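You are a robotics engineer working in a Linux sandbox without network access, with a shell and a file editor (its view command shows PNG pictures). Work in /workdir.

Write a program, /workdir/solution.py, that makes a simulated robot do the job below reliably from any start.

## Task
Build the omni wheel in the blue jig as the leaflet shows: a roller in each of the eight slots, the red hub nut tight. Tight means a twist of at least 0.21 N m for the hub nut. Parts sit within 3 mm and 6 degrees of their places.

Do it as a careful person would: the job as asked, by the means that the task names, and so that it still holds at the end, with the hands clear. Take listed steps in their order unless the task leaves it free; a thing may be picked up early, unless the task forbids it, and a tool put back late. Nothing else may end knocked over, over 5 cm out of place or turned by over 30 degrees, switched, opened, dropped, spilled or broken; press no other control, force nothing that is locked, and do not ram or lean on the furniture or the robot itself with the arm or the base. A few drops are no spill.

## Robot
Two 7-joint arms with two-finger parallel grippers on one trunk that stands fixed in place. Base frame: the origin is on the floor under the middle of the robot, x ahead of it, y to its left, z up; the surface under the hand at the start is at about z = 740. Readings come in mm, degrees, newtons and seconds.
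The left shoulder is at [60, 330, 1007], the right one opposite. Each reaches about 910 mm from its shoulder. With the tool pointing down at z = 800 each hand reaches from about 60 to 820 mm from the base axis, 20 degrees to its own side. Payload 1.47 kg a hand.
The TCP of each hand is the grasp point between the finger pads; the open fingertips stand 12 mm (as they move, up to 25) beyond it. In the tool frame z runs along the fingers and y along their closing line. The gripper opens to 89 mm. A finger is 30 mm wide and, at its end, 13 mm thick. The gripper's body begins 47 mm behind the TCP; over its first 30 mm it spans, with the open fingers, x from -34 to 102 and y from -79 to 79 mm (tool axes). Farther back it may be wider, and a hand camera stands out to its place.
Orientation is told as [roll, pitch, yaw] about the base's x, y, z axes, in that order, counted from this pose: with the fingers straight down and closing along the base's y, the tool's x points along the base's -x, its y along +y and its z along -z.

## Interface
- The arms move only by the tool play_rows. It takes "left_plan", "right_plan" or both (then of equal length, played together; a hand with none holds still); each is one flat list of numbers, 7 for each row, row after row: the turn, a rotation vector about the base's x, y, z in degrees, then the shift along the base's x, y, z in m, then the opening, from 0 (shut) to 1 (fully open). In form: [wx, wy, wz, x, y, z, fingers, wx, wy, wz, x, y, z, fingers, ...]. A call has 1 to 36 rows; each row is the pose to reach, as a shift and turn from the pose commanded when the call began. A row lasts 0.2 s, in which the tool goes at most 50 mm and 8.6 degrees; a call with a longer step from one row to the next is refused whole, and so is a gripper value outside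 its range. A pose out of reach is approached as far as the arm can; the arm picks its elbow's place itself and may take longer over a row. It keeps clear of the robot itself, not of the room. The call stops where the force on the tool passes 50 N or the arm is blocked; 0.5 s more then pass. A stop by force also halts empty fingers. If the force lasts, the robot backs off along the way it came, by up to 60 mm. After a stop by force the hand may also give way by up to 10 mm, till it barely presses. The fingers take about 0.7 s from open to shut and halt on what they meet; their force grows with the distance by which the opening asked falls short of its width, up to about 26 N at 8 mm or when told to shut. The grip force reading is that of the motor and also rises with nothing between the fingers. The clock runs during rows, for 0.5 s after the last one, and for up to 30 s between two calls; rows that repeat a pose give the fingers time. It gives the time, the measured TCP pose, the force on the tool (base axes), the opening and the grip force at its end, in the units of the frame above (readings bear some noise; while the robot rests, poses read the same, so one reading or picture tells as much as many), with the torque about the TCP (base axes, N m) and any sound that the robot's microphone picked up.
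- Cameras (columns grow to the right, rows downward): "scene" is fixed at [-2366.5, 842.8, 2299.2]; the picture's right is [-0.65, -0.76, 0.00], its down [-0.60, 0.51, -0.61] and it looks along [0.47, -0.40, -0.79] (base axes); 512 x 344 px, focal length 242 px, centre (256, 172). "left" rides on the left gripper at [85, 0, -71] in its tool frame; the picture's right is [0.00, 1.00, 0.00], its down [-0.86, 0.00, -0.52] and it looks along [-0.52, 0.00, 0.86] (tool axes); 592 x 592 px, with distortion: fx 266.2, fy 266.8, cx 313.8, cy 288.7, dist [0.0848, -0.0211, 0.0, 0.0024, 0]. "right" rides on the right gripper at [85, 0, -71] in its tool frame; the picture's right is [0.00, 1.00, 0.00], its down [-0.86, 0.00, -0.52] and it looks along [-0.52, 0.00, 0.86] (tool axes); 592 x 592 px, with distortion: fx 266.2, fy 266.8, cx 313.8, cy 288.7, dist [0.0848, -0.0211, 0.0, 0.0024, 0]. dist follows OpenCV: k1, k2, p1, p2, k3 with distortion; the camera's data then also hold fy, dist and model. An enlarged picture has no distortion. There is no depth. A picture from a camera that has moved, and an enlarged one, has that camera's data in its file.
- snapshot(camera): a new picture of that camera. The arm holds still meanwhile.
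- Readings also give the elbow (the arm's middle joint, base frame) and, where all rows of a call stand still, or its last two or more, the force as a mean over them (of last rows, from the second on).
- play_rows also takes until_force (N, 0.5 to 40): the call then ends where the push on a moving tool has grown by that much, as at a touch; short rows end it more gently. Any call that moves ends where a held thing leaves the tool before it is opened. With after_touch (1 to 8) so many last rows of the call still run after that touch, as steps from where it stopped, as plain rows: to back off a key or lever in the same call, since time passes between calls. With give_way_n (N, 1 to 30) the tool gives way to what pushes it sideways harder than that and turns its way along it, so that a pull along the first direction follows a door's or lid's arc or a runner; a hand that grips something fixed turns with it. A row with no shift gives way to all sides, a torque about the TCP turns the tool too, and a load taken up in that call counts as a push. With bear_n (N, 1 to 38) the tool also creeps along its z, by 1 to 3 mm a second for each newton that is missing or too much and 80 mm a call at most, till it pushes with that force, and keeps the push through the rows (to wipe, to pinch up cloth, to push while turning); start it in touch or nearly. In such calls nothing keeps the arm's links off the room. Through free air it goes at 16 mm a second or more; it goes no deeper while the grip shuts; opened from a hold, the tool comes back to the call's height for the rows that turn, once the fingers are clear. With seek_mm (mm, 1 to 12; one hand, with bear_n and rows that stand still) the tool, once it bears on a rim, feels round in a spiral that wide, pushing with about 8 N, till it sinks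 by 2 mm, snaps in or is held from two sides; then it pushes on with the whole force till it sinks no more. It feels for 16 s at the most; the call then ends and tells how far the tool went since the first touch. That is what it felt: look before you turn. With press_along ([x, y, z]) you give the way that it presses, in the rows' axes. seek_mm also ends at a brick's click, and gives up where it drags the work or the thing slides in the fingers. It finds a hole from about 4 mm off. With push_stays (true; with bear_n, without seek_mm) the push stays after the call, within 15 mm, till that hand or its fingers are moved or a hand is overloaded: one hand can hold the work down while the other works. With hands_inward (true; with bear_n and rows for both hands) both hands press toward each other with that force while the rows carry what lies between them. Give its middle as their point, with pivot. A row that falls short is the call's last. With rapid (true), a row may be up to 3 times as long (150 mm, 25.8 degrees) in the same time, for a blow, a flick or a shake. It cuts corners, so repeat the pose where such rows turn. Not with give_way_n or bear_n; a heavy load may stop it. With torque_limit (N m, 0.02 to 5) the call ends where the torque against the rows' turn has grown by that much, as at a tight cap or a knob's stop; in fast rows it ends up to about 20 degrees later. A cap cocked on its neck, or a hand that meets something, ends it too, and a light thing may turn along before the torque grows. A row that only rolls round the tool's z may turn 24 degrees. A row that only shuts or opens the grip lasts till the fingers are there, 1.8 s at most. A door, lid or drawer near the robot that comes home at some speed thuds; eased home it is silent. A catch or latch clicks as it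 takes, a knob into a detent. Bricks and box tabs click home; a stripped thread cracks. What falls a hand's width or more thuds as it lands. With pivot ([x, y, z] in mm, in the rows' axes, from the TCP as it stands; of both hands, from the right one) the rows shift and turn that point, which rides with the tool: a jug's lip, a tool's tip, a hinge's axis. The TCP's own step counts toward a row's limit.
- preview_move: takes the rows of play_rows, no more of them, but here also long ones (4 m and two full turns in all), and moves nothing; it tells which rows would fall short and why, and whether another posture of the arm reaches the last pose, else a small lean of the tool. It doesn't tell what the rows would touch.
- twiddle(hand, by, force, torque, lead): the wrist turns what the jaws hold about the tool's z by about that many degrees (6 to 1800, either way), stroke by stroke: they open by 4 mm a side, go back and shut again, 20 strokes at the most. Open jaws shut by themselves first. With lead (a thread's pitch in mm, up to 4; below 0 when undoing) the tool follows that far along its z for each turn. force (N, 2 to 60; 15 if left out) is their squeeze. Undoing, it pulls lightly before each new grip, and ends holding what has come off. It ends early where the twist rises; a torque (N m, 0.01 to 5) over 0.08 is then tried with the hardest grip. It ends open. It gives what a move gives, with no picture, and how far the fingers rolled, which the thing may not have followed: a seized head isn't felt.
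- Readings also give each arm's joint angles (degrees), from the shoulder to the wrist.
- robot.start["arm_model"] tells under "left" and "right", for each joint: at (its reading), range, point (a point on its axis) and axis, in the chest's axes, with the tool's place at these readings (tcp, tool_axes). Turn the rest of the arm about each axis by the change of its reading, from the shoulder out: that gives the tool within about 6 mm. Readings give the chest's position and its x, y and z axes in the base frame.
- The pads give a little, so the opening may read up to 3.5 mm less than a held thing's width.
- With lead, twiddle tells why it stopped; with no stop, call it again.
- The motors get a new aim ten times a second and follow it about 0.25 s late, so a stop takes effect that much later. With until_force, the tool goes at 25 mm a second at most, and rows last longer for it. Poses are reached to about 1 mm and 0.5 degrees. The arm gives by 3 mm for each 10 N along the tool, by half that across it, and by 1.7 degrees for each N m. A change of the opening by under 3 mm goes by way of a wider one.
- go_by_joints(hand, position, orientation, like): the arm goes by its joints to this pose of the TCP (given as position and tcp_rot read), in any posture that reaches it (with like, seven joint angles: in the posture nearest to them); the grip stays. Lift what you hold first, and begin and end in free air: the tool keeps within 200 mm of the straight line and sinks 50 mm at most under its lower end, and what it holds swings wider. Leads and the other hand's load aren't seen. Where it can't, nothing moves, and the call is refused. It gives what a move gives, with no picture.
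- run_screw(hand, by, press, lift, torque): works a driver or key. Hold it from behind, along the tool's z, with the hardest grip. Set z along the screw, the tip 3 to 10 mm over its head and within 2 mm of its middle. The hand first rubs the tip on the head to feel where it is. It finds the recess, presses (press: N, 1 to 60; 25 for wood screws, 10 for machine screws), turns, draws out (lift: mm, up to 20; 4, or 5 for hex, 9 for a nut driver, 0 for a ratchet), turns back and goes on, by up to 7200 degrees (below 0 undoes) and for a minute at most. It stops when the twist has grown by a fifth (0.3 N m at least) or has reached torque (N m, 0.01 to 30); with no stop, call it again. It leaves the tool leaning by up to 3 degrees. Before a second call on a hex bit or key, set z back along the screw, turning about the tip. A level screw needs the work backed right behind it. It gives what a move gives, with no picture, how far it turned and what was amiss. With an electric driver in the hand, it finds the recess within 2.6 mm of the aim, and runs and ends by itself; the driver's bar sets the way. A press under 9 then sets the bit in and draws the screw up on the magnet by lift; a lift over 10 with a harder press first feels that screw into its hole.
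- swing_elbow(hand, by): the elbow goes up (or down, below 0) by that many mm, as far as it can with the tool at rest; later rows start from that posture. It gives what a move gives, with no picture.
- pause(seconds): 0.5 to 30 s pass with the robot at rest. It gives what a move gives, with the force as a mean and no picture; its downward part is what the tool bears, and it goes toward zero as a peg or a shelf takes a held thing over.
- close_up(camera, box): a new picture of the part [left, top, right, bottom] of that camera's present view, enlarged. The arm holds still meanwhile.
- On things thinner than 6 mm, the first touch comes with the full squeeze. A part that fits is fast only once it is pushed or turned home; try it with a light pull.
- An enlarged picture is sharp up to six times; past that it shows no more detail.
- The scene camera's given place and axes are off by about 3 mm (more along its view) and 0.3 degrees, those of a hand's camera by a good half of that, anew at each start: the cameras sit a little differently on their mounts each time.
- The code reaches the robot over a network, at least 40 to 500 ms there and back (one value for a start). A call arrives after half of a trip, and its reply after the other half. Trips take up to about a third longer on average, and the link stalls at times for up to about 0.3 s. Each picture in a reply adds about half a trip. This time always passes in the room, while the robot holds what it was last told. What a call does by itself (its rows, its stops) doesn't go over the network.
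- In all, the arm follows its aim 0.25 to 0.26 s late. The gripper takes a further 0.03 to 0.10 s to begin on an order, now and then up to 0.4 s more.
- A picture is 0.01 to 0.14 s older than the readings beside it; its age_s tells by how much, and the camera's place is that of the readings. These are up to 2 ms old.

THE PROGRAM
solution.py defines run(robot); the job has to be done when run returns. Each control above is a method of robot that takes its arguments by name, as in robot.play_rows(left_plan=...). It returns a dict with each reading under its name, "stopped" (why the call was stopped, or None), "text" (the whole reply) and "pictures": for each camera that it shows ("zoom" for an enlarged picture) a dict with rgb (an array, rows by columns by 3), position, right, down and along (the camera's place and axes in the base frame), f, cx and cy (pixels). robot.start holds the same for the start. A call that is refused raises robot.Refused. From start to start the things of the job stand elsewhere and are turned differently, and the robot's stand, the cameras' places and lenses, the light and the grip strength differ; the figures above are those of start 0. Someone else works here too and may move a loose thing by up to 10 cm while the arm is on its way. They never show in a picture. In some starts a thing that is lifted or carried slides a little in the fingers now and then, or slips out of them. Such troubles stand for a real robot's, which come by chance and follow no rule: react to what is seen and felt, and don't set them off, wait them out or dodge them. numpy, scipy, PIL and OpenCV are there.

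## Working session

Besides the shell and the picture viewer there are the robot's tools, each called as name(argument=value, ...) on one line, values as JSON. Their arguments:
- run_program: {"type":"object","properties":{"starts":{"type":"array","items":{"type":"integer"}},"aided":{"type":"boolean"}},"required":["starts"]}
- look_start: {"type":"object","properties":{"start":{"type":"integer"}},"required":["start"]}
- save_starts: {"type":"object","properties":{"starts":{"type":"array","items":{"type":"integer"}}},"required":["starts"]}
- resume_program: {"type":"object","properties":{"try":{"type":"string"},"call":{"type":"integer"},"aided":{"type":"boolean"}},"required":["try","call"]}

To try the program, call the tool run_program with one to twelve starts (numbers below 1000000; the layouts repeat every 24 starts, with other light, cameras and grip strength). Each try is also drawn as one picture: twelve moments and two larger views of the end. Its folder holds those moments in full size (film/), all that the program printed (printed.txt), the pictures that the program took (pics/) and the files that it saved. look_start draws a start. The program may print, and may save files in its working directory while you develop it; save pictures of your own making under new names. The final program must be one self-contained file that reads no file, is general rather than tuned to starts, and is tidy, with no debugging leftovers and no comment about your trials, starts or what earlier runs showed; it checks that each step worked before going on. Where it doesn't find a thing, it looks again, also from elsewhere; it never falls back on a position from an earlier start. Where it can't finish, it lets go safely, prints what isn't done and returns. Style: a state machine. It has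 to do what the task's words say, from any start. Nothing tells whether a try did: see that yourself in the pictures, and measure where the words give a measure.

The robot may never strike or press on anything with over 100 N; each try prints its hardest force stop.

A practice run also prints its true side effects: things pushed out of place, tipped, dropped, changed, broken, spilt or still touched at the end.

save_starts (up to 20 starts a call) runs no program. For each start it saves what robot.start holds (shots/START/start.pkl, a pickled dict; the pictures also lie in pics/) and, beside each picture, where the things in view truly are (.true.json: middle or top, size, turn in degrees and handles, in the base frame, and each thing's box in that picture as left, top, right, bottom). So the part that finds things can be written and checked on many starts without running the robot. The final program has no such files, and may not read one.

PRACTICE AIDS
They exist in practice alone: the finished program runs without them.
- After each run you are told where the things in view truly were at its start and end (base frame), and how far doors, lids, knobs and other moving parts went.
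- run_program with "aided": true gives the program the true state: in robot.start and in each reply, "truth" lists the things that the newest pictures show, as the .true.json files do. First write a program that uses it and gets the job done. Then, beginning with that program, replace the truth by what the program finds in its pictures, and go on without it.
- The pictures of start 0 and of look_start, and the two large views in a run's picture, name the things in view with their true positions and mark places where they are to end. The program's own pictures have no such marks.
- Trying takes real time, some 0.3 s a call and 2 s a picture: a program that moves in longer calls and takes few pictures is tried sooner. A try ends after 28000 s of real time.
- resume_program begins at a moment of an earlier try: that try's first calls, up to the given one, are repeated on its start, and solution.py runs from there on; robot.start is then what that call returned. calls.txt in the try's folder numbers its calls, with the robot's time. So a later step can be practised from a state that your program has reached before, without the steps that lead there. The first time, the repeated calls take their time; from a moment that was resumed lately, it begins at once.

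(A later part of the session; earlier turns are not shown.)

```bash
cd /workdir; awk '/STATE SEARCH 315/{f=1} f' runs/026_start48/log.txt | grep -v '^seated' | cut -c1-240 | head -40; ls runs/026_start48 | grep -E 'k0(19|32)'; cat dev/p5_bench.py
```

```text
STATE SEARCH 315
  #316 763.7 r [ 501.5 -674.8 1000.     0.     0.  -128. ] err [ 0.3 -0.1 -0.8  0.3 -0.1 -0.1] F [ 0.  -0.3  0.6] T [-0.02, 0.01, 0.02] w 89.0 J [-13, 18, -28, 90, 9, 72]  
  #318 772.5 l [572.7  95.6 938.5   0.   -0.  220.4] err [-0.2 -1.3 -1.3  0.2  0.1 -0.2] F [0.  0.5 0.5] T [-0.05, 0.0, 0.0] w 88.4 J [67, 28, -52, 96, 24, 67]  
scan left upper plate [695.8   28.44] [689.68  29.71 738.9    0.    -0.    -0.3 ] [0.22, 0.25]
  #321 777.0 l [570.3  93.5 928.4   0.   -0.  220.4] err [ 0.8  0.8  1.1 -0.2  0.3  0.3] F [0.8 0.4 0.4] T [0.0, 0.01, 0.0] w 88.4 J [67, 28, -52, 97, 24, 66]  
scan left upper plate [695.67  28.57] [690.09  29.01 738.58  -0.    -0.    -0.22] [0.18, 0.23]
make_out upper plate [616.1 132. ] [(array([615.45, 130.41, 745.99,  -6.36,   3.92,  35.48]), 0.68), (array([615.58, 130.51, 746.38,  -6.49,   3.44,  35.46]), 0.65), (array([615.6 , 130.52, 746.39,  -6.5 ,   3.38,  35.44]), 0.66)]
STATE TIDY 324
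tidy upper plate [615.48 130.45 746.48  -6.36   3.92  35.48] ('left', array([615.18, 134.74, 779.25,   7.25,   1.8 , 170.11]))
  #325 813.5 l [615.2 134.7 821.3   7.2   1.8 170.1] err [-1.1 -0.6  0.6 -0.  -0.2  0.1] F [-0.4 -0.3 -0.1] T [-0.01, -0.02, 0.03] w 48.5 J [46, 35, -34, 99, 33, 52]  
pick upper plate [615.48 130.45 746.48  -6.36   3.92  35.48] [615.77 130.94 746.6   -6.73   3.55  35.47] 0.9
  #327 816.3 l [615.1 137.3 795.2   7.2   1.8 170.1] err [ 0.6  0.6 -0.8 -0.  -0.2  0.1] F [ 0.5 -0.4  0.3] T [0.02, -0.01, 0.02] w 48.5 J [45, 38, -34, 100, 37, 49]  
  #328 818.1 l [615.4 135.2 779.4   7.2   1.8 170.1] err [ 0.4  0.2  0.6 -0.  -0.1  0.1] F [-0.5  0.6  0.1] T [0.02, 0.01, 0.0] w 48.5 J [45, 40, -32, 99, 38, 48] {'until_force': 5.0} 
  #329 819.9 l [615.6 135.3 779.6   7.2   1.8 170.1] err [ 0.1  0.2  0.3 -0.  -0.1  0.1] F [ 0.4  0.8 -0.4] T [0.0, 0.01, 0.0] w 32.0 J [45, 40, -32, 99, 38, 48]  
  #330 821.6 l [615.6 135.4 794.7   7.2   1.7 170.2] err [ 0.2 -0.5  1.  -0.  -0.   0. ] F [-0.1  0.1 -0.4] T [-0.01, -0.01, 0.04] w 32.0 J [45, 38, -33, 99, 36, 49]  
load upper plate [   0.26    0.18  -33.7    -0.47   -0.39 -134.45] -> [   0.15   -0.27  -33.49   -0.5    -0.51 -134.44] 0.79
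  #332 825.2 l [612.5 167.6 803.5   0.   -0.7 165. ] err [ 1.3  1.6 -0.8  0.1  0.1  0. ] F [-0.3  0.5  0. ] T [0.01, -0.01, 0.0] w 32.0 J [47, 38, -37, 99, 28, 52]  
  #333 828.5 l [612.5 167.6 765.5   0.   -0.7 165. ] err [1.1 0.8 8.1 0.1 0.1 0. ] F [0.8 1.7 0.4] T [0.0, -0.02, -0.02] w 32.0 J [46, 41, -35, 100, 30, 49] {'until_force': 2.5} ["stopped in row 12 (left hand): the force on the tool changed
put down [613.17 168.73 740.11  -0.14  -0.02  30.56]
  #334 830.0 l [613.6 168.4 773.6   0.1  -0.6 165. ] err [0.  0.  0.1 0.  0.  0. ] F [-0.6  0.2  0. ] T [-0.03, -0.04, 0.03] w 44.2 J [46, 41, -35, 100, 30, 49]  
  #335 832.0 l [613.6 168.4 815.7   0.1  -0.6 165. ] err [ 0.7  0.  -0.4  0.   0.   0. ] F [-0.1  0.6 -0.4] T [0.02, -0.01, -0.02] w 44.2 J [47, 37, -37, 99, 27, 53]  
  #336 834.5 l [555.8 185.9 928.4   0.   -0.  163.7] err [-0.1 -1.7  1.1  0.   0.  -0. ] F [-0.1  0.6  0.6] T [0.01, -0.03, 0.01] w 88.7 J [59, 15, -47, 109, 12, 60]  
make_out upper plate [613.17 168.73] [(array([612.21, 168.34, 740.85,   0.02,   0.03,  30.46]), 0.67), (array([612.21, 168.34, 740.85,   0.01,   0.03,  30.46]), 0.67), (array([612.22, 168.35, 740.84,   0.03,   0.04,  30.42]), 0.67)]
STATE INSPECT 338
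  #339 868.0 l [618.9  77.8 885.    0.   -0.  155.7] err [-1.5  1.1 -0.8 -0.2 -0.1 -0.2] F [-0.5  0.2 -0.6] T [-0.01, -0.01, 0.01] w 88.7 J [51, 36, -35, 86, 22, 64]  
wheel left [679.83  49.78 763.06  -0.     0.     0.2 ] 0.87
   dark 0.94 0.73
   dark 1.0 0.84
   dark 0.89 0.82
   dark 0.84 0.65
   dark 0.84 0.77
   dark 0.89 0.77
   dark 0.89 0.84
   dark 1.0 0.79
STATE TAKE_UPPER 340
fetch upper plate ('left', array([612.15, 168.38, 773.05,   0.  ,  -0.  , 160.  ]))
  #341 874.4 l [612.1 168.4 815.1   0.    0.  160. ] err [ 0.8  0.8  1.1  0.   0.1 -0.1] F [-0.9  0.2 -0.2] T [0.0, -0.01, -0.02] w 48.1 J [47, 36, -36, 100, 26, 52]  
pick upper plate [612.15 168.38 740.     0.     0.    30.41] [612.9  168.82 740.13  -0.     0.    30.54] 0.88
  #343 877.5 l [612.9 168.8 789.2   0.    0.  160. ] err [-1.6 -0.7 -1.3  0.   0.1 -0.1] F [-0.8 -0.7 -0.3] T [0.02, 0.01, 0.04] w 48.1 J [46, 38, -34, 101, 28, 48]  
  #344 879.2 l [612.9 168.8 773.2   0.    0.  160. ] err [-0.8 -0.6 -0.4  0.   0.1  0. ] F [-1.   0.2  0.3] T [0.01, -0.01, 0.05] w 48.1 J [45, 40, -33, 101, 29, 47] {'until_force': 5.0} 
k0190_scan.jpg
k0192_seated0.jpg
k0192_seated1.jpg
k0192_seated2.jpg
k0192_seated3.jpg
k0192_seated4.jpg
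k0192_seated5.jpg
k0192_seated6.jpg
k0192_seated7.jpg
k0192_wheel.jpg
k0194_pick.jpg
k0320_scan.jpg
k0323_scan.jpg
k0324_made.jpg
k0326_pick.jpg

# ---------------------------------------------------------------- what is known of the bench

FLAT = np.array([3.0, 3.0, 0.3, 0.0, 0.0, 3.0])
LOOSE = np.array([3.0, 3.0, 2.5, 0.0, 0.0, 3.0])
FREE = np.array([3.0, 3.0, 3.0, 3.0, 3.0, 3.0])
ASKEW = np.array([5.0, 5.0, 8.0, 10.0, 10.0, 10.0])


def identify(view, shape, guess, reach, spread=FLAT, blockers=()):
    """Looks near a guess for a thing that lies level. Returns its pose and how well it matches.

    The nut may be upside down, and a rack looks much the same when shifted by one seat.
    """
    turns = np.arange(-6.0, 6.1, 2.0) if shape in (JIG, RACK) else np.arange(0.0, shape.period, 5.0)
    ways = [guess, guess + pose(z=NUT_TOP, roll=180.0)] if shape is NUT else [guess]
    roughs = [search(view, shape, turned(way, turns), grid_of(reach, 1.5), blockers, blur=0.9) for way in ways]
    if shape is RACK:
        roughs += [compose(roughs[0], pose(x=k * RACK_PITCH)) for k in (-1, 1)]
    fits = [fit(view, shape, p, spread, blockers, (2.5, 1.6, 1.0, 0.6)) for p in roughs]
    return max(fits, key=lambda f: f[1] * (len(visible_edges(view, shape, f[0])) if shape is RACK else 1))


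def along_sight(eye, place, top, other_top):
    """Where a thing of another height stands, if its top is seen in the same direction."""
    share = (top - other_top) / (eye[2] - place[2] - top)
    return place + pose(*share * (place[:2] - eye[:2]))


def roller_near(view, seat, blockers, reach=2.0):
    """Looks for an upright roller with a dark tyre near a seat. Returns its pose and how well it matches."""
    rough = search(view, ROLLER, [seat], grid_of(reach, 0.7), blockers)
    found, quality = fit(view, ROLLER, rough, [1.5, 1.5, 0.3, 1.5, 0.0, 2.0], blockers)
    dbg('   dark', round(tyre_darkness(view, found, blockers), 2), round(quality, 2))  # DBG
    return found, quality * (tyre_darkness(view, found, blockers) > 0.5)


def lies_flat(part):
    return part[2] < TABLE + 3 and tilt_of(part) < 3


def at_rest(shape, part, eye):
    """A fitted pose, moved along the sight line onto the table or a rack if it is about there."""
    if shape is ROLLER:
        part = roller_along(part, shape.axis(part))
    elif abs(shape.axis(part)[2]) > 0.998:
        part = pose(*part[:3], roll=180.0 * (tilt_of(part) > 90), yaw=part[5])
    gaps = [shape.bottom(part) - TABLE] + [part[2] - TABLE - RACK_AXLE] * int(shape is ROLLER and part[3] < 5)
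    gap = min(gaps, key=abs)
    return part + pose(*(part[:3] - eye) * gap / (eye[2] - part[2])) if -8 < gap < 4 else part


def alike(shape, a, b):
    return np.linalg.norm(a[:3] - b[:3]) < 6 and shape.axis(a) @ shape.axis(b) > 0.97


class Bench:
    """Where the things of the job were last seen.

    wheel, cover and nut are the poses of the lower plate, the upper plate and the nut once they
    are built in; until then they are among the loose parts. Rollers are those in the racks; one
    that has strayed from there is a loose part.
    """
    SURE = {JIG: 0.6, LOWER: 0.45, UPPER: 0.5, NUT: 0.6, RACK: 0.47, ROLLER: 0.55}

    def __init__(self, room):
        self.room = room
        self.jig = self.wheel = self.cover = self.nut = None
        self.filled, self.empty_seats = set(), []
        self.forget()

    def forget(self):
        self.loose, self.racks, self.rollers = {}, [], []
        self.bare = np.zeros(BenchMap.GRID.shape[:2], bool)

    def seated_rollers(self):
        return [(ROLLER, wheel_seat(self.wheel, slot)) for slot in self.filled]

    def things(self):
        known = [(JIG, self.jig), (LOWER, self.wheel), (UPPER, self.cover), (NUT, self.nut), *self.loose.items()]
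        known += [(RACK, p) for p in self.racks] + [(ROLLER, p) for p in self.rollers]
        return [(shape, p) for shape, p in known if p is not None] + self.seated_rollers()

    def around(self, place):
        """The things that may hide a part at a place, but for a roller that is right there."""
        return [(shape, p) for shape, p in self.things()
                if 8.0 * (shape is ROLLER) <= np.linalg.norm(p[:3] - place[:3]) < shape.radius + 90]

    def needed(self):
        """The part that is to be built in next."""
        if self.wheel is None:
            return LOWER
        if self.cover is None:
            return ROLLER if len(self.filled) < 8 else UPPER
        return NUT if self.nut is None else None

    def lacks(self, shape):
        return {JIG: self.jig is None,
                RACK: len(self.racks) < 2 and len(self.filled) < 8,
                ROLLER: len(self.filled) + len(self.rollers) < 8,
                LOWER: self.wheel is None, UPPER: self.cover is None, NUT: self.nut is None,
                None: False}[shape] and shape not in self.loose

    def lies_ready(self, shape):
        """Whether a loose part can be taken in the way in which it is built in."""
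        part = self.loose[shape]
        if shape is not ROLLER:
            return lies_flat(part)
        return part[3] < 14 and self.room.intrusion(roller_grasp(part, roller_hold(0.0), (0, 0, 0)), 20.0) < -0.5

    def taken(self, place):
        """Whether a thing that is already known lies there."""
        offsets = [np.abs(to_local(rack, place[:3])[:2]) for rack in self.racks]
        return (any(np.all(offset < [RACK_HALF + 10, RACK_SIDE + 5]) for offset in offsets)
                or any(apart(place, p) < 25 for shape, p in self.things() if shape is not ROLLER))

    def scan(self, hand, view):
        """Checks, each in a close-up, what might be one of the lacking things in a wide view."""
        chart = BenchMap(view, 10.0)
        self.bare |= chart.bare()
        hand.white = chart.white if hand.white is None else hand.white
        for kinds in ((JIG,), (RACK,), (LOWER, UPPER), (NUT,)):
            for guess in chart.candidates(kinds[0]) if any(map(self.lacks, kinds)) else ():
                elsewhere = self.check(hand, view, kinds, guess)
                if elsewhere is not None:
                    self.check(hand, view, kinds, elsewhere)
        self.chart_tops()

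    def check(self, hand, view, kinds, guess):
        """Notes a thing of one of these kinds at a place. Returns a better place if it is well off the middle."""
        slant = np.degrees(np.arctan2(apart(guess, view.eye), view.eye[2] - TABLE))
        if (not any(map(self.lacks, kinds)) or guess[0] > 920 or slant > 52 or self.taken(guess)
                or self.room.hidden_by_leaflet(view.eye, guess)
                or not view.in_frame(view.project(to_base(guess, kinds[0].body))).all()):
            return None
        close = hand.look(raised(guess, kinds[0].top), kinds[0].radius + 18)
        fits = [(shape, *identify(close, shape, along_sight(view.eye, guess, kinds[0].top, shape.top), 12.0, LOOSE))
                for shape in kinds]
        fits = [f for f in fits if abs(f[0].bottom(f[1]) - TABLE) < 7]
        shape, found, quality = max(fits, key=lambda f: f[2], default=(kinds[0], guess, 0.0))
        dbg('scan', hand.name, shape.name, guess[:2], found, [round(f[2], 2) for f in fits])  # DBG
        keep(close, [(shape, found)], 'scan')  # DBG
        if quality > self.SURE[shape] and self.lacks(shape):
            if shape is RACK and apart(found, guess) > RACK_PITCH / 2:
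                return pose(*found[:2], TABLE, yaw=found[5])
            self.note(shape, found, close)
        return None

    def note(self, shape, found, view):
        place = raised(found, TABLE - shape.bottom(found))
        if shape is JIG:
            self.jig = place
        elif shape is not RACK:
            self.loose[shape] = place
        else:
            self.racks.append(place)
            for index in range(len(RACK_SEATS)):
                seat, rails = rack_seat(found, index), [(RACK, found)]
                if all(apart(seat, p) > 10 for p in self.empty_seats) and roller_near(view, seat, rails)[1] > 0.3:
                    self.rollers.append(rack_seat(place, index))

    def suspects(self, view, shape):
        """The places in a wide view where a part might lie askew."""
        chart = BenchMap(view, 12.0)
        chart.valid &= np.all(np.abs(chart.points[..., :2] - [703, 0]) < [212, 520], axis=-1)
        chart.valid &= ~self.room.meets_leaflet(chart.points, -8.0)
        rays = unit(chart.points - view.eye)
        for other, p in self.things():
            if other is ROLLER:
                chart.valid &= np.linalg.norm(np.cross(rays, p[:3] - view.eye), axis=-1) > ROLLER.radius + 1
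        return chart.candidates(shape)

    def may_lie(self, shape, p, gap):
        """Whether a part could rest there: not inside the table or another thing, and at most a gap above one."""
        def inside(points):
            near = [other.contains(to_local(q, points)) for other, q in self.things() if apart(p, q) < 130]
            return np.any([points[:, 2] < TABLE, *near], axis=0)

        body = to_base(p, shape.body)
        return np.mean(inside(body)) < 0.35 and any(inside(body - [0, 0, fall]).any() for fall in (gap, gap / 2))

    def make_out(self, view, shape, place, reach):
        """Notes a loose part if a view shows it near a place, however it lies; in doubt it lies level."""
        guesses, plain = [], red_only(view) if shape is NUT else view
        for p in locate(plain, shape, place, reach):
            if len(guesses) < 14 and not any(alike(shape, p, q) for q in guesses) and self.may_lie(shape, p, 14.0):
                guesses.append(p)
        fits = [fit(plain, shape, p, ASKEW, reaches=(3.0, 2.5, 1.6, 1.0)) for p in guesses]
        fits = [(p, quality) for p, quality in fits if quality > 0.25 and self.may_lie(shape, p, 7.0)
                and (shape is not ROLLER or tyre_darkness(view, p, self.around(p)) > 0.66)]
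        fits = [fit(view, shape, p, ASKEW, self.around(p)) for p, _ in sorted(fits, key=lambda f: -f[1])[:3]]
        dbg('make_out', shape.name, place[:2], [(p, round(q, 2)) for p, q in fits])  # DBG
        stash(view, shape, place, reach, self)  # DBG
        found, quality = max(fits, key=lambda f: f[1], default=(None, 0.0))
        if fits and shape is not ROLLER:
            level = identify(view, shape, pose(*found[:2], TABLE), 8.0, LOOSE, self.around(found))
            found, quality = level if level[1] > quality - 0.08 else (found, quality)
        if quality > self.SURE[shape] + 0.11 * (shape is ROLLER) and self.may_lie(shape, found, 7.0):
            keep(view, [(shape, found)], 'made')  # DBG
            self.loose[shape] = at_rest(shape, found, view.eye)
            self.chart_tops()

    def lift(self, shape):
        """Notes that a loose part has left its place."""
        place = self.loose.pop(shape)
        if shape.bottom(place) < TABLE + 1:
            self.bare |= np.linalg.norm(BenchMap.GRID[..., :2] - place[:2], axis=-1) < shape.radius + 10
        self.chart_tops()

    def chart_tops(self):
        """Tells the room how high things stand; what is neither known nor bare counts as tall."""
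        if self.jig is None:
            return
        tops = np.full(self.bare.shape, TABLE)
        for shape, p in self.things():
            window = BenchMap.window(p, 1.2 * max(shape.radius, BOARD_HALF * (shape is JIG)))
            levels = np.arange(TABLE + 0.4, p[2] + shape.height + shape.radius * np.sin(np.radians(tilt_of(p))), 1.0)
            columns = BenchMap.GRID[window][:, :, None] + lattice([0], [0], levels)
            inside = shape.contains(to_local(p, columns))
            tops[window] = np.maximum(tops[window], np.max(inside * (levels + 0.6), axis=-1))
        unknown = ~self.bare & ~maximum_filter(tops > TABLE, 7)
        unknown = cv2.morphologyEx(unknown.astype(np.uint8), cv2.MORPH_OPEN, np.ones((9, 9)))
        self.room.set_tops(np.where(maximum_filter(unknown, 5), np.maximum(tops, Room.UNKNOWN_TOP), tops))

    def free_spots(self, radius, near):
        """Places on bare table, the nearest first."""
        free = (self.room.tops <= TABLE).astype(np.uint8)
        clearance = cv2.distanceTransform(free, cv2.DIST_L2, 5) * BenchMap.STEP
        spots = lattice(np.arange(540.0, 780.0, 12), np.arange(-480.0, 480.0, 12), [TABLE], [0], [0], [0])
        spots = spots[(clearance[BenchMap.cells(spots)] > radius) & ~self.room.meets_leaflet(spots[:, :3], radius)]
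        return sorted(spots, key=lambda spot: apart(spot, near))


# ---------------------------------------------------------------- planning grasps

HOVER = 42.0
LEANS = np.arange(0.0, 37.0, 6.0)
PITCHES = np.arange(-36.0, 55.0, 9.0)


class Grasp(typing.NamedTuple):
    """A hand's pose on a part, with the part's width there and the opening to come with."""
    hand: Hand
    pose: np.ndarray
    width: float
    opening: float


def reachable(hand, p, width, margin=Room.MARGIN):
    return all(hand.can_take(raised(p, height), width, margin=margin) for height in (0.0, HOVER))


def upright_grasp(shape, part, yaw, pitch):
    """The hand's pose on a plate or the nut; a leaning hand has the part near its lower corner."""
    side = -1.0 if pitch < 0 else 1.0
    corner = side * (15.0 if pitch == 0 else 8.0) * heading(yaw) + [0, 0, shape.grip_height]
    facing = pose(pitch=pitch, yaw=yaw)
    facing[:3] = corner - to_base(facing, [15.0 * side, 0, -finger_length(shape.grip_width)])
    return compose(pose_of(part[:3], tipped_to(axes_of(part)[:, 2])), facing)


def plan_grasp(hands, shape, part, leans, target=None):
    """The least leaning grasp of a plate or the nut; None if there is none.

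    With a target, the hand must be able to set the part there, with some freedom to turn it.
    """
    width = shape.grip_width + 16
    for lean in leans:
        options = []
        for hand, pitch in itertools.product(hands, sorted({lean, -lean})):
            if target is not None and sum(reachable(hand, upright_grasp(shape, target, yaw, pitch), width)
                                          for yaw in np.arange(0.0, 360.0, 15.0)) < 7:
                continue
            for yaw in np.arange(0.0, 360.0, 10.0):
                p = upright_grasp(shape, part, yaw, pitch)
                if reachable(hand, p, width) and (shape is not NUT or hand.room.intrusion(p, width + 3) < 0):
                    options.append(Grasp(hand, p, shape.grip_width, width))
        if options:
            return min(options, key=lambda g: g.hand.bother(g.pose) + tilt_of(g.pose))
    return None


def small_part_grips(shape, part):
    """Yields the ways to grip a roller or the nut: the hand's pose, the width and how awkward it is."""
    axis, middle = shape.axis(part), to_base(part, [0, 0, shape.top / 2])
    for yaw in np.degrees(np.arctan2(axis[1], axis[0])) + np.arange(0.0, 360.0, 15.0):
        skew = abs(axis @ heading(yaw + 90))
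        if 0.45 < skew < 0.98:
            continue
        width, depths = (shape.rim_width, (1.5, 3.0, 4.5, 7.0)) if skew < 0.5 else (shape.face_width, (-5.5, -4.0))
        for pitch, along, depth in lattice(PITCHES, np.arange(-9.0, 10.0, 3.0), depths):
            p = pose(pitch=pitch, yaw=yaw)
            p[:3] = middle - to_base(p, [along, 0, depth - finger_length(width)])
            yield p, width, 80 * skew + 10 * max(0.0, 4.5 - depth) + (abs(pitch) + abs(along)) / 4


def plan_small_grasp(hands, shape, part):
    """A grasp of a roller or the nut, however it lies; None if there is none.

    The best is one across the rim from which the hand, by leaning, can set the part down upright.
    """
    room, options = hands[0].room, []
    for p, width, cost in small_part_grips(shape, part):
        tightness = max(room.intrusion(p, width + 3), room.intrusion(p, width + 10))
        if tightness < -0.6:
            load = Load(shape, compose(inverse(p), part), width)
            level = pose(pitch=np.clip(load.level_pitch(), *PITCHES[[0, -1]]))
            cost += (4 * abs(load.level_pitch() - level[4]) + 15 * max(0.0, load.bottom(level) - load.underside(level))
                     + abs(level[4]) / 4 + 8 * max(0.0, tightness + 1.5)
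                     + 200 * room.near_leaflet(p, width + 10, Room.MARGIN))
            options += [(cost + hand.effort(p) / 4 + abs(hand.twist(p) - 180) / 30, Grasp(hand, p, width, width + 10))
                        for hand in hands]
    options.sort(key=lambda option: option[0])
    return next((grasp for _, grasp in options if reachable(grasp.hand, grasp.pose, grasp.opening, 0.0)), None)


def handiest(hand, poses):
    """Of the poses that a hand can take with its load, the most convenient; None if there is none."""
    poses = [p for p in poses if reachable(hand, p, hand.load.width + 12)]
    return min(poses, key=hand.bother, default=None)


def resting_pose(hand, spot, pitch):
    """The hand's pose, at a pitch, that sets its load down on a spot; None if there is none."""
    load, poses = hand.load, []
    for yaw in np.arange(0.0, 360.0, 15.0):
        p = pose(pitch=pitch, yaw=yaw)
        p[:2] = spot[:2] - compose(p, load.hold)[:2]
        p[2] = TABLE - load.underside(p)
        rolls_along_edge = abs(load.shape.axis(compose(p, load.hold))[1]) < 0.45
        poses += [p] if rolls_along_edge else []
    return handiest(hand, poses)


def roller_hold(lean):
    """Where in the fingers a roller must sit, so that they clear its seat at this lean."""
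    shift = np.clip(lean, -8.0, 8.0)
    depth = (3.8 + (15 - abs(shift)) * np.sin(np.radians(abs(lean)))) / np.cos(np.radians(lean))
    return pose(x=shift, z=-finger_length(ROLLER.grip_width) - depth)


def roller_grasp(seat, hold, stance):
    """The hand's pose for a roller in a seat; the stance is (turn, roll, pitch)."""
    turn, roll, pitch = stance
    hand = compose(compose(pose(*seat[:3], yaw=seat[5] + turn), pose(roll=roll)), pose(pitch=pitch))
    return compose(hand, pose(*-hold[:3]))


def roller_stances(hand, seat, lean, most_roll):
    """The gentlest stance, for each way round, in which a hand reaches a seat."""
    hold, found = roller_hold(lean), []
    rolls, pitches = np.arange(-most_roll, most_roll + 1, 2.0), np.linspace(0, lean, 1 + int(abs(lean) / 4))
    tries = sorted(itertools.product(rolls, pitches), key=lambda t: 5 * abs(t[0]) + abs(t[1]))
    for turn in (0.0, 180.0):
        for roll, pitch in tries:
            if reachable(hand, roller_grasp(seat, hold, (turn, roll, pitch)), 22.0):
                found.append((turn, roll, pitch))
                break
    return found


class Transfer:
    """One roller's way from where it is to a slot, with the stances at both ends.

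    The limits of the hand's lean and roll are widened step by step; the more lean, the shallower the grip.
    """
    LIMITS = ((0, 2), (8, 2), (12, 4), (16, 4), (12, 6), (16, 6), (20, 6), (24, 6))

    def __init__(self, hand, source, slot, lean, taking, setting):
        self.hand, self.source, self.slot = hand, source, slot
        self.hold, self.taking, self.setting = roller_hold(lean), taking, setting

    @classmethod
    def plan(cls, hand, sources, slots, wheel):
        """The easiest transfer from one of the sources to one of the slots; None if there is none."""
        for size, most_roll in cls.LIMITS:
            options = []
            for lean in {size, -size}:
                ends = [(slot, stance, hand.wound(roller_grasp(wheel_seat(wheel, slot), roller_hold(lean), stance)))
                        for slot in slots for stance in roller_stances(hand, wheel_seat(wheel, slot), lean, 2)]
                for source in sources if ends else ():
                    for taking in roller_stances(hand, source, lean, most_roll):
                        start = hand.wound(roller_grasp(source, roller_hold(lean), taking))
                        for slot, setting, end in ends:
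                            cost = (hand.effort(start) + abs(end[5] - start[5]) / 6 - hand.side * -source[1] / 10
                                    + 6 * (abs(taking[1]) + abs(setting[1])))
                            options.append((cost, cls(hand, source, slot, lean, taking, setting)))
            if options:
                return min(options, key=lambda option: option[0])[1]
        return None
```

View /workdir/runs/026_start48/k0326_pick.jpg

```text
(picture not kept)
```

```bash
cd /workdir; cat dev/p1_geometry.py
```

```text
"""Builds the omni wheel in its jig: lower plate, eight rollers, upper plate, hub nut.

Lengths are in mm and angles in degrees. A pose is [x, y, z, roll, pitch, yaw] in the base
frame. A hand's own frame equals the base frame when its fingers point straight down: the
camera then sits towards -x and the fingers close along y.
"""
import collections
import copy
import enum
import functools
import itertools
import typing

import cv2
import numpy as np
from scipy.ndimage import gaussian_filter1d, maximum_filter, maximum_filter1d, uniform_filter1d
from scipy.spatial.transform import Rotation

TABLE = 740.0

JIG_TOP, JIG_HALF, POCKET_HALF, BOARD_TOP, BOARD_HALF = 34.0, 19.0, 12.54, 8.0, 62.0
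PLATE_R, SLOT_HALF, SLOT_ROOT = 49.85, 6.0, 26.85
AXLE_R, AXLE_DROP, NOTCH_HALF, NOTCH_END = 42.0, 2.0, 2.44, 11.3
FOOT, LOWER_TOP, STUD_TOP = 11.3, 23.0, 52.0
UPPER_TOP, HUB_TOP, HUB_R, HUB_BORE = 6.0, 16.0, 15.5, 8.3
NUT_TOP, NUT_R, NUT_BORE, COLLAR_TOP, COLLAR_R, COLLAR_BORE = 13.0, 15.4, 6.4, 3.0, 10.0, 7.15
TYRE_RING, TYRE_TUBE, DRUM_R, DRUM_HALF, PIN_R, PIN_HALF = 10.85, 3.0, 10.9, 5.0, 1.6, 10.5
RACK_HALF, RACK_SIDE, RACK_BASE = 92.0, 26.0, 5.0
RAIL_IN, RAIL_OUT, RAIL_TOP, RACK_AXLE = 6.1, 11.8, 22.8, 21.0
RACK_PITCH, RACK_SEATS = 44.0, (-66.0, -22.0, 22.0, 66.0)
LEAFLET_HALF, LEAFLET_DEPTH, LEAFLET_TOP = 210.0, 193.0, 265.0


# ---------------------------------------------------------------- poses

def pose(x=0.0, y=0.0, z=0.0, roll=0.0, pitch=0.0, yaw=0.0):
    return np.array([x, y, z, roll, pitch, yaw], float)


def axes_of(p):
    """The rotation matrix of a pose."""
    a = np.radians(p[3:6])
    (cr, cp, cy), (sr, sp, sy) = np.cos(a), np.sin(a)
    return np.array([[cy * cp, cy * sp * sr - sy * cr, cy * sp * cr + sy * sr],
                     [sy * cp, sy * sp * sr + cy * cr, sy * sp * cr - cy * sr],
                     [-sp, cp * sr, cp * cr]])


def pose_of(position, axes):
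    angles = [np.arctan2(axes[2, 1], axes[2, 2]), -np.arcsin(np.clip(axes[2, 0], -1, 1)),
              np.arctan2(axes[1, 0], axes[0, 0])]
    return np.r_[position, np.degrees(angles)]


def to_base(p, points):
    return np.asarray(points, float) @ axes_of(p).T + p[:3]


def to_local(p, points):
    return (np.asarray(points, float) - p[:3]) @ axes_of(p)


def compose(a, b):
    return pose_of(to_base(a, b[:3]), axes_of(a) @ axes_of(b))


def inverse(p):
    return pose_of(to_local(p, np.zeros(3)), axes_of(p).T)


def raised(p, height):
    return p + pose(z=height)


def wrap(angle, period=360.0):
    return (angle + period / 2) % period - period / 2


def heading(angle):
    return np.array([np.cos(np.radians(angle)), np.sin(np.radians(angle)), 0.0])


def unit(vectors):
    return vectors / np.maximum(np.linalg.norm(vectors, axis=-1, keepdims=True), 1e-9)


def apart(a, b):
    """The distance of two places, seen from above."""
    return float(np.hypot(a[0] - b[0], a[1] - b[1]))


def tilt_of(p):
    return float(np.degrees(np.arccos(np.clip(axes_of(p)[2, 2], -1, 1))))


def turned(p, yaws):
    return [p + pose(yaw=yaw) for yaw in yaws]


def tipped_to(direction):
    """The least rotation that brings the vertical into a direction."""
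    turn = np.cross([0, 0, 1], direction)
    return Rotation.from_rotvec(unit(turn) * np.arctan2(np.linalg.norm(turn), direction[2])).as_matrix()


def directions(most, step):
    """Directions that lie about a step apart, up to an angle from the vertical."""
    return [axes_of(pose(pitch=tilt, yaw=yaw))[:, 2] for tilt in np.arange(0.0, most + 1, step)
            for yaw in np.linspace(0, 360, 1 + int(360 * np.sin(np.radians(tilt)) / step), endpoint=False)]


def lattice(*spans):
    return np.array(list(itertools.product(*spans)), float)


# ---------------------------------------------------------------- shapes of the parts

def line(a, b, step=1.5, margin=0.8):
    """Edge samples, as rows of point and tangent, along a straight edge."""
    a, b = np.array(a, float), np.array(b, float)
    length = np.linalg.norm(b - a)
    count = max(2, int((length - 2 * margin) / step) + 1)
    along = np.linspace(margin, length - margin, count)[:, None]
    return np.c_[a + along * unit(b - a), np.tile(unit(b - a), (count, 1))]


def arc(radius, z, count, start=0.0, end=360.0):
    t = np.radians(start + (np.arange(count) + 0.5) / count * (end - start))
    return np.c_[radius * np.cos(t), radius * np.sin(t), np.full(count, z),
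                 -np.sin(t), np.cos(t), np.zeros(count)]


def repeated(edges, count):
    edges = np.vstack(edges)
    turns = [axes_of(pose(yaw=360.0 * k / count)).T for k in range(count)]
    return np.vstack([np.c_[edges[:, :3] @ t, edges[:, 3:] @ t] for t in turns])


def in_drum(points, radius, low, high):
    return ((np.hypot(points[..., 0], points[..., 1]) < radius - 0.3)
            & (points[..., 2] > low + 0.3) & (points[..., 2] < high - 0.3))


def in_box(points, low, high):
    return np.all((points > np.add(low, 0.3)) & (points < np.subtract(high, 0.3)), axis=-1)


def in_spokes(points, low, high):
    radius = np.hypot(points[..., 0], points[..., 1])
    angle = wrap(np.arctan2(points[..., 1], points[..., 0]), np.pi / 4)
    in_slot = ((np.abs(radius * np.sin(angle)) < SLOT_HALF + 0.3)
               & (radius * np.cos(angle) > SLOT_ROOT - 0.3))
    return in_drum(points, PLATE_R, low, high) & ~in_slot


def spoke_edges(z, notched=False, step=2.5):
    mouth = np.sqrt(PLATE_R ** 2 - SLOT_HALF ** 2)
    gap = np.degrees(np.arcsin(SLOT_HALF / PLATE_R)) + 1
    edges = [arc(PLATE_R, z, int(25 / step), gap, 45 - gap),
             line([SLOT_ROOT, -SLOT_HALF, z], [SLOT_ROOT, SLOT_HALF, z], step)]
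    near, far = AXLE_R - NOTCH_HALF, AXLE_R + NOTCH_HALF
    side = [(SLOT_ROOT, SLOT_HALF), (mouth, SLOT_HALF)]
    if notched:
        side[1:1] = [(near, SLOT_HALF), (near, NOTCH_END), (far, NOTCH_END), (far, SLOT_HALF)]
    for sign in (1, -1):
        edges += [line([a[0], sign * a[1], z], [b[0], sign * b[1], z], step, 1.0)
                  for a, b in zip(side, side[1:])]
    return repeated(edges, 8)


class Shape:
    """What a camera can see of a thing: its edges, and its body, which hides other edges.

    The origin of an upright thing is the middle of its underside; top is the height of its main
    face. It looks the same after a turn by its period. The fingers meet it at grip_width, with
    their tips at grip_height; after a fall, at rim_width or face_width. It may rest on any of its
    rims, which are given by their radius and their place along its axis.
    """
    name = ""
    radius, top, height, period = 50.0, 0.0, 0.0, 360.0
    grip_width, grip_height, rim_width, face_width = 0.0, 0.0, 0.0, 0.0
    rims = ((0.0, 0.0),)

    def edges(self, eye):
        raise NotImplementedError

    def contains(self, points):
        raise NotImplementedError

    def axis(self, p):
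        return axes_of(p)[:, 2]

    def bottom(self, p):
        """The height of its lowest point."""
        x, y, z = self.axis(p)
        return p[2] + min(along * z - radius * np.hypot(x, y) for radius, along in self.rims)

    def attitudes(self):
        """The ways in which it may lie after a fall, as rotation matrices."""
        return [tipped_to(up) @ axes_of(pose(yaw=yaw))
                for up in directions(45.0, 9.0) for yaw in np.arange(0.0, self.period, 5.0)]

    def body(self):
        across = np.linspace(-self.radius, self.radius, 20)
        points = lattice(across, across, np.arange(-14.0, self.height, 2.0) + 1)
        return points[self.contains(points)]


class Jig(Shape):
    name = "jig"
    radius, top, height, period = 27.0, JIG_TOP, JIG_TOP, 90.0

    def edges(self, eye):
        return repeated([line([h, -h, JIG_TOP], [h, h, JIG_TOP], margin=2.0)
                         for h in (JIG_HALF, POCKET_HALF)], 4)

    def contains(self, points):
        return (in_box(points, [-JIG_HALF, -JIG_HALF, 0], [JIG_HALF, JIG_HALF, JIG_TOP])
                | in_box(points, [-BOARD_HALF, -BOARD_HALF, 0], [BOARD_HALF, BOARD_HALF, BOARD_TOP]))


class LowerPlate(Shape):
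    name = "lower plate"
    radius, top, height, period = PLATE_R, LOWER_TOP, STUD_TOP, 45.0
    grip_width, grip_height = 16.0, LOWER_TOP + 3.0
    rims = ((PLATE_R, FOOT), (16.0, 0.0))

    def edges(self, eye):
        return np.vstack([spoke_edges(LOWER_TOP, notched=True), spoke_edges(FOOT, step=5.0)])

    def contains(self, points):
        return (in_spokes(points, FOOT, LOWER_TOP) | in_drum(points, 9.0, FOOT, LOWER_TOP + 15)
                | in_drum(points, 7.0, FOOT, STUD_TOP + 1) | in_drum(points, 12.0, 0, FOOT + 1))


class UpperPlate(Shape):
    name = "upper plate"
    radius, top, height, period = PLATE_R, UPPER_TOP, HUB_TOP, 45.0
    grip_width, grip_height = 32.0, UPPER_TOP + 2.2
    rims = ((PLATE_R, 0.0),)

    def edges(self, eye):
        return np.vstack([spoke_edges(UPPER_TOP), spoke_edges(0.0, step=5.0),
                          arc(HUB_R, HUB_TOP, 40), arc(HUB_BORE, HUB_TOP, 32)])

    def contains(self, points):
        return in_spokes(points, 0, UPPER_TOP) | in_drum(points, HUB_R, 0, HUB_TOP)


class Nut(Shape):
    name = "hub nut"
    radius, top, height, period = NUT_R + 1, NUT_TOP, NUT_TOP, 30.0
    grip_width, grip_height, rim_width, face_width = 31.5, 2.8, 31.5, NUT_TOP
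    rims = ((COLLAR_R, 0.0), (NUT_R + 0.4, COLLAR_TOP), (NUT_R + 0.4, NUT_TOP))

    def edges(self, eye):
        t = np.radians(np.arange(0, 360, 3.0))
        r = NUT_R + 0.55 * np.cos(12 * t)
        rim = np.c_[r * np.cos(t), r * np.sin(t), np.zeros(len(t))]
        rim = np.c_[rim, unit(np.roll(rim, -1, 0) - np.roll(rim, 1, 0))]
        x, y = (NUT_R + 0.3) * unit(eye[:2])
        sides = [line([-sign * y, sign * x, COLLAR_TOP], [-sign * y, sign * x, NUT_TOP]) for sign in (1, -1)]
        if eye[2] > NUT_TOP / 2:
            faces = [rim + pose(z=NUT_TOP), rim[::2] + pose(z=COLLAR_TOP), arc(NUT_BORE, NUT_TOP, 40)]
        else:
            faces = [rim + pose(z=COLLAR_TOP), rim[::2] + pose(z=NUT_TOP), arc(COLLAR_BORE, 0.0, 40)]
        return np.vstack([*faces, *sides, arc(COLLAR_R, 0.0, 50)])

    def contains(self, points):
        bore = np.hypot(points[..., 0], points[..., 1]) < COLLAR_BORE + 0.3
        return (in_drum(points, NUT_R - 0.5, COLLAR_TOP, NUT_TOP) | in_drum(points, COLLAR_R, 0, NUT_TOP)) & ~bore

    def attitudes(self):
        return [tipped_to(up) @ axes_of(pose(roll=roll, yaw=yaw))
                for up in directions(90.0, 15.0) for roll in (0.0, 180.0) for yaw in (0.0, 15.0)]


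class Roller(Shape):
    """The origin is its middle, and the axle runs along y."""
    name = "roller"
    radius = height = TYRE_RING + TYRE_TUBE
    period = 180.0
    grip_width, rim_width, face_width = 2 * DRUM_HALF, 2 * radius, 2 * DRUM_HALF
    rims = ((radius, 0.0), (13.0, 2.1), (13.0, -2.1), (PIN_R, PIN_HALF), (PIN_R, -PIN_HALF))

    def axis(self, p):
        return axes_of(p)[:, 1]

    def edges(self, eye):
        t = np.radians(np.arange(0, 360, 6.0))
        out = np.c_[np.cos(t), np.zeros(len(t)), np.sin(t)]
        along = np.c_[-np.sin(t), np.zeros(len(t)), np.cos(t)]
        edges = [self.tyre_outline(eye)]
        for sign in (1, -1):
            edges.append(np.c_[out * DRUM_R + [0, sign * (TYRE_TUBE - 0.05), 0], along])
            edges.append(np.c_[out * (DRUM_R - 0.6) + [0, sign * DRUM_HALF, 0], along][::2])
        return np.vstack(edges)

    @staticmethod
    def tyre_outline(eye):
        """Where sight lines graze the tyre, found as the extreme of its tube's spheres."""
        sight = unit(np.asarray(eye, float))
        u = unit(np.cross(sight, [0.01, 1, 0.02]))
        t = np.radians(np.arange(0, 360, 4.0))[:, None]
        normal = np.cos(t) * u + np.sin(t) * np.cross(sight, u)
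        tangent = np.cross(sight, normal)
        points = np.zeros_like(normal)
        for _ in range(3):
            grazing = np.cross(tangent, unit(eye - points))
            grazing *= np.sign(np.sum(grazing * normal, axis=1, keepdims=True))
            points = TYRE_RING * unit(grazing * [1, 0, 1]) + TYRE_TUBE * unit(grazing)
        return np.c_[points, tangent][np.hypot(points[:, 0], points[:, 2]) > DRUM_R + 0.5]

    def contains(self, points):
        radius, side = np.hypot(points[..., 0], points[..., 2]), np.abs(points[..., 1])
        return ((np.hypot(radius - TYRE_RING, side) < TYRE_TUBE - 0.3)
                | ((radius < DRUM_R - 0.7) & (side < DRUM_HALF - 0.3))
                | ((radius < PIN_R - 0.3) & (side < PIN_HALF)))

    def attitudes(self):
        return [axes_of(roller_along(np.zeros(3), axle)) for axle in directions(90.0, 10.0)]


class Rack(Shape):
    """The rails run along x."""
    name = "rack"
    radius, top, height, period = RACK_HALF, RAIL_TOP, RAIL_TOP, 180.0

    def edges(self, eye):
        ends = [-RACK_HALF] + [s + d for s in RACK_SEATS for d in (-2.6, 2.6)] + [RACK_HALF]
        edges = [line([-RACK_HALF, RACK_SIDE, RACK_BASE], [RACK_HALF, RACK_SIDE, RACK_BASE], 4.0),
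                 line([RACK_HALF, -RACK_SIDE, RACK_BASE], [RACK_HALF, RACK_SIDE, RACK_BASE], 2.0),
                 line([-RACK_HALF, RACK_SIDE, 0], [RACK_HALF, RACK_SIDE, 0], 8.0)]
        edges += [line([x, RAIL_IN, RAIL_TOP], [x, RAIL_OUT, RAIL_TOP]) for x in ends]
        edges += [line([a, y, RAIL_TOP], [b, y, RAIL_TOP], 3.0)
                  for a, b in zip(ends[::2], ends[1::2]) for y in (RAIL_IN, RAIL_OUT)]
        return repeated(edges, 2)

    def contains(self, points):
        folded = np.abs(points) * [1, 1, 0] + points * [0, 0, 1]
        notch = (np.abs(wrap(points[..., 0] - RACK_SEATS[0], RACK_PITCH)) < 2.9) & (points[..., 2] > RACK_AXLE - 2)
        return (in_box(folded, [-1, -1, 0], [RACK_HALF, RACK_SIDE, RACK_BASE])
                | (in_box(folded, [-1, RAIL_IN, 0], [RACK_HALF, RAIL_OUT, RAIL_TOP]) & ~notch))


def finger_length(width):
    """How far the fingertips stand beyond the TCP; the fingers swing on 55 mm links."""
    return np.sqrt(55.0 ** 2 - ((width - 18.0) / 2) ** 2) - 29.7


class Fingers(Shape):
    """A hand as far as it stands in its own camera's way."""

    def __init__(self, width):
        self.width = width

    def contains(self, points):
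        folded = np.abs(points) * [0, 1, 0] + points * [1, 0, 1]
        inner, tip = self.width / 2 - 0.5, -finger_length(self.width) - 1.5
        return (in_box(folded, [-17, inner, tip], [17, inner + 16, 50])
                | in_box(folded, [-17, inner, tip + 36], [17, inner + 36, 70])
                | in_box(folded, [-36, -1, 44], [36, 56, 90]))


@functools.cache
def finger_points(width):
    """Points that fill both fingers at an opening, in the hand's frame."""
    tip, across = -finger_length(width), np.linspace(-15, 15, 11)
    one = np.vstack([lattice(across, width / 2 + np.linspace(0, 13, 5), tip + np.arange(0, 40, 6)),
                     lattice(across[::2], width / 2 + np.array([22, 29, 36]), [tip + 36])])
    return np.vstack([one, one * [1, -1, 1]])


BODY_POINTS = np.vstack([lattice(np.linspace(-34, 34, 5), np.linspace(-53, 53, 7), [47]),
                         lattice([-34, 34], [-53, 53], [120, 200]), lattice([-8, 8], [-89, -70, 70, 89], [44, 92]),
                         lattice([58], [-17, 17], [80, 125]), lattice([-55, -75, -95], [-15, 15], [64]),
                         lattice([-113], [-15, 15], [88])])

JIG, LOWER, UPPER, NUT, ROLLER, RACK = Jig(), LowerPlate(), UpperPlate(), Nut(), Roller(), Rack()


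def roller_along(middle, axle):
    """The pose of a roller whose axle runs in a direction; its roll is the axle's slope."""
    x, y, z = axle if axle[2] >= 0 else -axle
    return pose(*middle[:3], roll=np.degrees(np.arctan2(z, np.hypot(x, y))), yaw=np.degrees(np.arctan2(-x, y)))


def rack_seat(rack, index):
    return compose(rack, pose(x=RACK_SEATS[index], z=RACK_AXLE))


def wheel_seat(lower, slot):
    """The pose of a roller that rests in a slot; its x points away from the hub."""
    return compose(lower, pose(*(AXLE_R * heading(45.0 * slot))[:2], LOWER_TOP - AXLE_DROP, yaw=45.0 * slot))
```

```bash
cd /workdir; tail -16 runs/026_start51/calls.txt | cut -c1-220; tail -22 runs/026_start51/log.txt | cut -c1-330; cat dev/mk.sh dev/ed.py; cat runs/026_start57/printed.txt | sort | uniq -c
```

```text
200 477.7 s twiddle
201 477.8 s close_up
202 482.0 s play_rows
203 485.8 s play_rows
204 527.2 s twiddle
205 527.4 s close_up
206 531.3 s play_rows
207 535.2 s play_rows
208 598.3 s twiddle
209 598.8 s close_up
210 603.0 s play_rows
211 604.6 s play_rows
212 606.1 s play_rows
213 607.5 s play_rows
214 609.3 s play_rows
215 614.4 s play_rows
STATE TIGHTEN 196
nut [ 679.59 -150.48  811.24    0.     -0.05   24.27] 0.96 gap 9.12
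  #198 433.5 r [ 679.7 -150.7  838.9    0.1    0.  -247.1] err [ 0.4 -0.4  0.4  0.   0.2 -0.5] F [ 0.2  0.6 -0.2] T [0.04, 0.02, 0.0] w 47.3 J [31, 43, -22, 77, 17, 61]  
  #199 437.4 r [ 679.6 -150.5  838.9    0.    -0.  -155.7] err [-1.   0.8  0.6  0.3 -0.1  0.1] F [0.9 0.1 0. ] T [0.01, -0.01, -0.01] w 47.3 J [21, 41, -6, 78, 4, 60]  
twiddle [ 680.  -149.9  836.6    0.1   -0.6 -335.3] 47.3 ['chest position: [0.0, -0.1, 1006.8]', 'chest axes: [[1.0, 0.0, 0.0], [0.0, 1.0, 0.0], [0.0, 0.0, 1.0]]', 'fingers rolled: 720.0', 'strokes: 5']
nut [ 679.52 -150.42  807.87   -0.01   -0.09   25.53] 0.94 gap 5.75
  #202 482.0 r [ 679.8 -150.2  836.6    0.    -0.3 -244.8] err [-0.5  0.5  0.5 -0.  -0.  -0.2] F [ 0.  -0.9 -0.3] T [0.01, 0.03, 0.01] w 47.3 J [25, 42, -13, 78, 10, 60]  
  #203 485.8 r [ 679.5 -150.4  835.6    0.    -0.  -154.5] err [-0.7 -0.5 -0.6 -0.2  0.1  0.1] F [-0.7 -0.6  0.1] T [0.0, 0.03, -0.01] w 47.3 J [13, 41, 3, 79, -2, 59]  
twiddle [ 679.5 -150.5  832.9   -0.2   -0.4 -334.2] 47.3 ['chest position: [0.0, -0.1, 1006.8]', 'chest axes: [[1.0, 0.0, 0.0], [0.0, 1.0, 0.0], [0.0, 0.0, 1.0]]', 'fingers rolled: 720.0', 'strokes: 5']
nut [ 679.46 -150.55  804.35   -0.03   -0.02   26.62] 0.95 gap 2.23
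  #206 531.3 r [ 679.5 -150.5  832.9   -0.1   -0.2 -243.7] err [ 1.   0.7 -0.6  0.2 -0.1  0.2] F [-0.2 -0.7  0.7] T [-0.01, 0.0, -0.02] w 47.3 J [23, 42, -9, 78, 8, 59]  
  #207 535.2 r [ 679.5 -150.5  832.     0.    -0.  -153.4] err [-0.8  0.4  0.4  0.2  0.1 -0.2] F [-0.1  0.2 -0.1] T [0.02, -0.02, -0.02] w 47.3 J [11, 42, 6, 79, -5, 58]  
twiddle [ 680.  -151.3  830.2   -0.1   -0.6 -264.6] 47.3 ['chest axes: [[1.0, 0.0, 0.0], [0.0, 1.0, 0.0], [0.0, 0.0, 1.0]]', 'fingers rolled: 611.0', 'strokes: 7', 'stopped: the twist at the wrist rose to the torque asked for']
STATE CHECK_NUT 208
nut [ 679.97 -150.78  802.08   -0.01   -0.14    7.83] 0.95 gap -0.04
  #210 603.0 r [ 680.  -150.8  829.8    0.    -0.  -172.2] err [-0.5  0.2 -0.2 -0.1  0.1 -0.1] F [ 1.   0.3 -0.9] T [-0.03, 0.01, -0.01] w 47.3 J [13, 42, 4, 79, -3, 58]  
  #211 604.6 r [ 679.6 -150.6  829.6   -0.1    0.1 -172.3] err [-0.1  0.2  0.2 -0.1  0.  -0. ] F [0.2 1.2 0.7] T [0.03, -0.01, 0.0] w 31.0 J [13, 42, 4, 79, -3, 58]  
  #212 606.1 r [ 679.5 -150.5  829.7   -0.1    0.1 -192.3] err [-0.3  0.1  0.2  0.1  0.  18.7] F [-1.1  1.   0. ] T [0.0, 0.01, 0.03] w 31.0 J [13, 42, 3, 79, -2, 58] {'torque_limit': 0.26} ['stopped in row 4 (right hand): the torque grew by the amount asked; the commanded pose is now the measured one']
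  #213 607.5 r [ 679.2 -150.4  829.9    0.     0.1 -173.6] err [0. 0. 0. 0. 0. 0.] F [-0.5 -0.5 -0.1] T [0.01, 0.02, -0.02] w 47.2 J [13, 42, 3, 79, -2, 58]  
  #214 609.3 r [ 679.2 -150.4  869.9    0.     0.1 -173.6] err [ 0.3 -0.3 -0.3  0.   0.   0. ] F [-0.6  0.8  0.6] T [0.0, -0.01, -0.01] w 47.2 J [13, 39, 3, 76, -2, 63]  
STATE LEAVE 214
  #215 614.4 r [ 501.3 -674.9 1000.     0.     0.  -227.8] err [-0.5  1.5  0.  -0.1  0.2  0.2] F [-0.3 -0.7  0. ] T [0.01, -0.03, -0.04] w 47.2 J [-21, 17, -19, 91, 6, 72]  
#!/bin/bash
cd /workdir; cat dev/p[1-6]*.py dev/dbg.py "$@" > solution.py; python -c "import ast;ast.parse(open('/workdir/solution.py').read())"
import glob
def sub(a, b):
    hits = [f for f in sorted(glob.glob('/workdir/dev/p[1-9]_*.py')) if a in open(f).read()]
    assert len(hits) == 1 and open(hits[0]).read().count(a) == 1, (hits, a[:80])
    s = open(hits[0]).read(); open(hits[0], 'w').write(s.replace(a, b))
def span(a, b, new):
    hits = [f for f in sorted(glob.glob('/workdir/dev/p[1-9]_*.py')) if a in open(f).read()]
    assert len(hits) == 1 and open(hits[0]).read().count(a) == 1, (hits, a[:80])
    s = open(hits[0]).read(); i = s.index(a); j = s.index(b, i + 1) if b else len(s)
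    open(hits[0], 'w').write(s[:i] + new + s[j:])
      1 START_NUT: the left arm did not get through: stopped in row 9 (left hand): the held thing left the tool; the commanded pose is now the measured one
      1 TIDY: the left arm did not get through: stopped in row 11 (left hand): the held thing left the tool; the commanded pose is now the measured one
     10 TIGHTEN: the hub nut does not get tight
```

```bash
cd /workdir; cp solution.py /tmp/solution_026.py; cat > solution.py <<'EOF'
def run(robot):
    for force in (35, 35, 35, 15, 15, 55):
        r = robot.twiddle(hand="right", by=720.0, lead=1.75, torque=0.32, force=force)
        print(force, r["time"], r["right_position"], r["right_tcp_rot"], r["text"].split("\n")[-3:])
EOF
```

```text
(no output)
```

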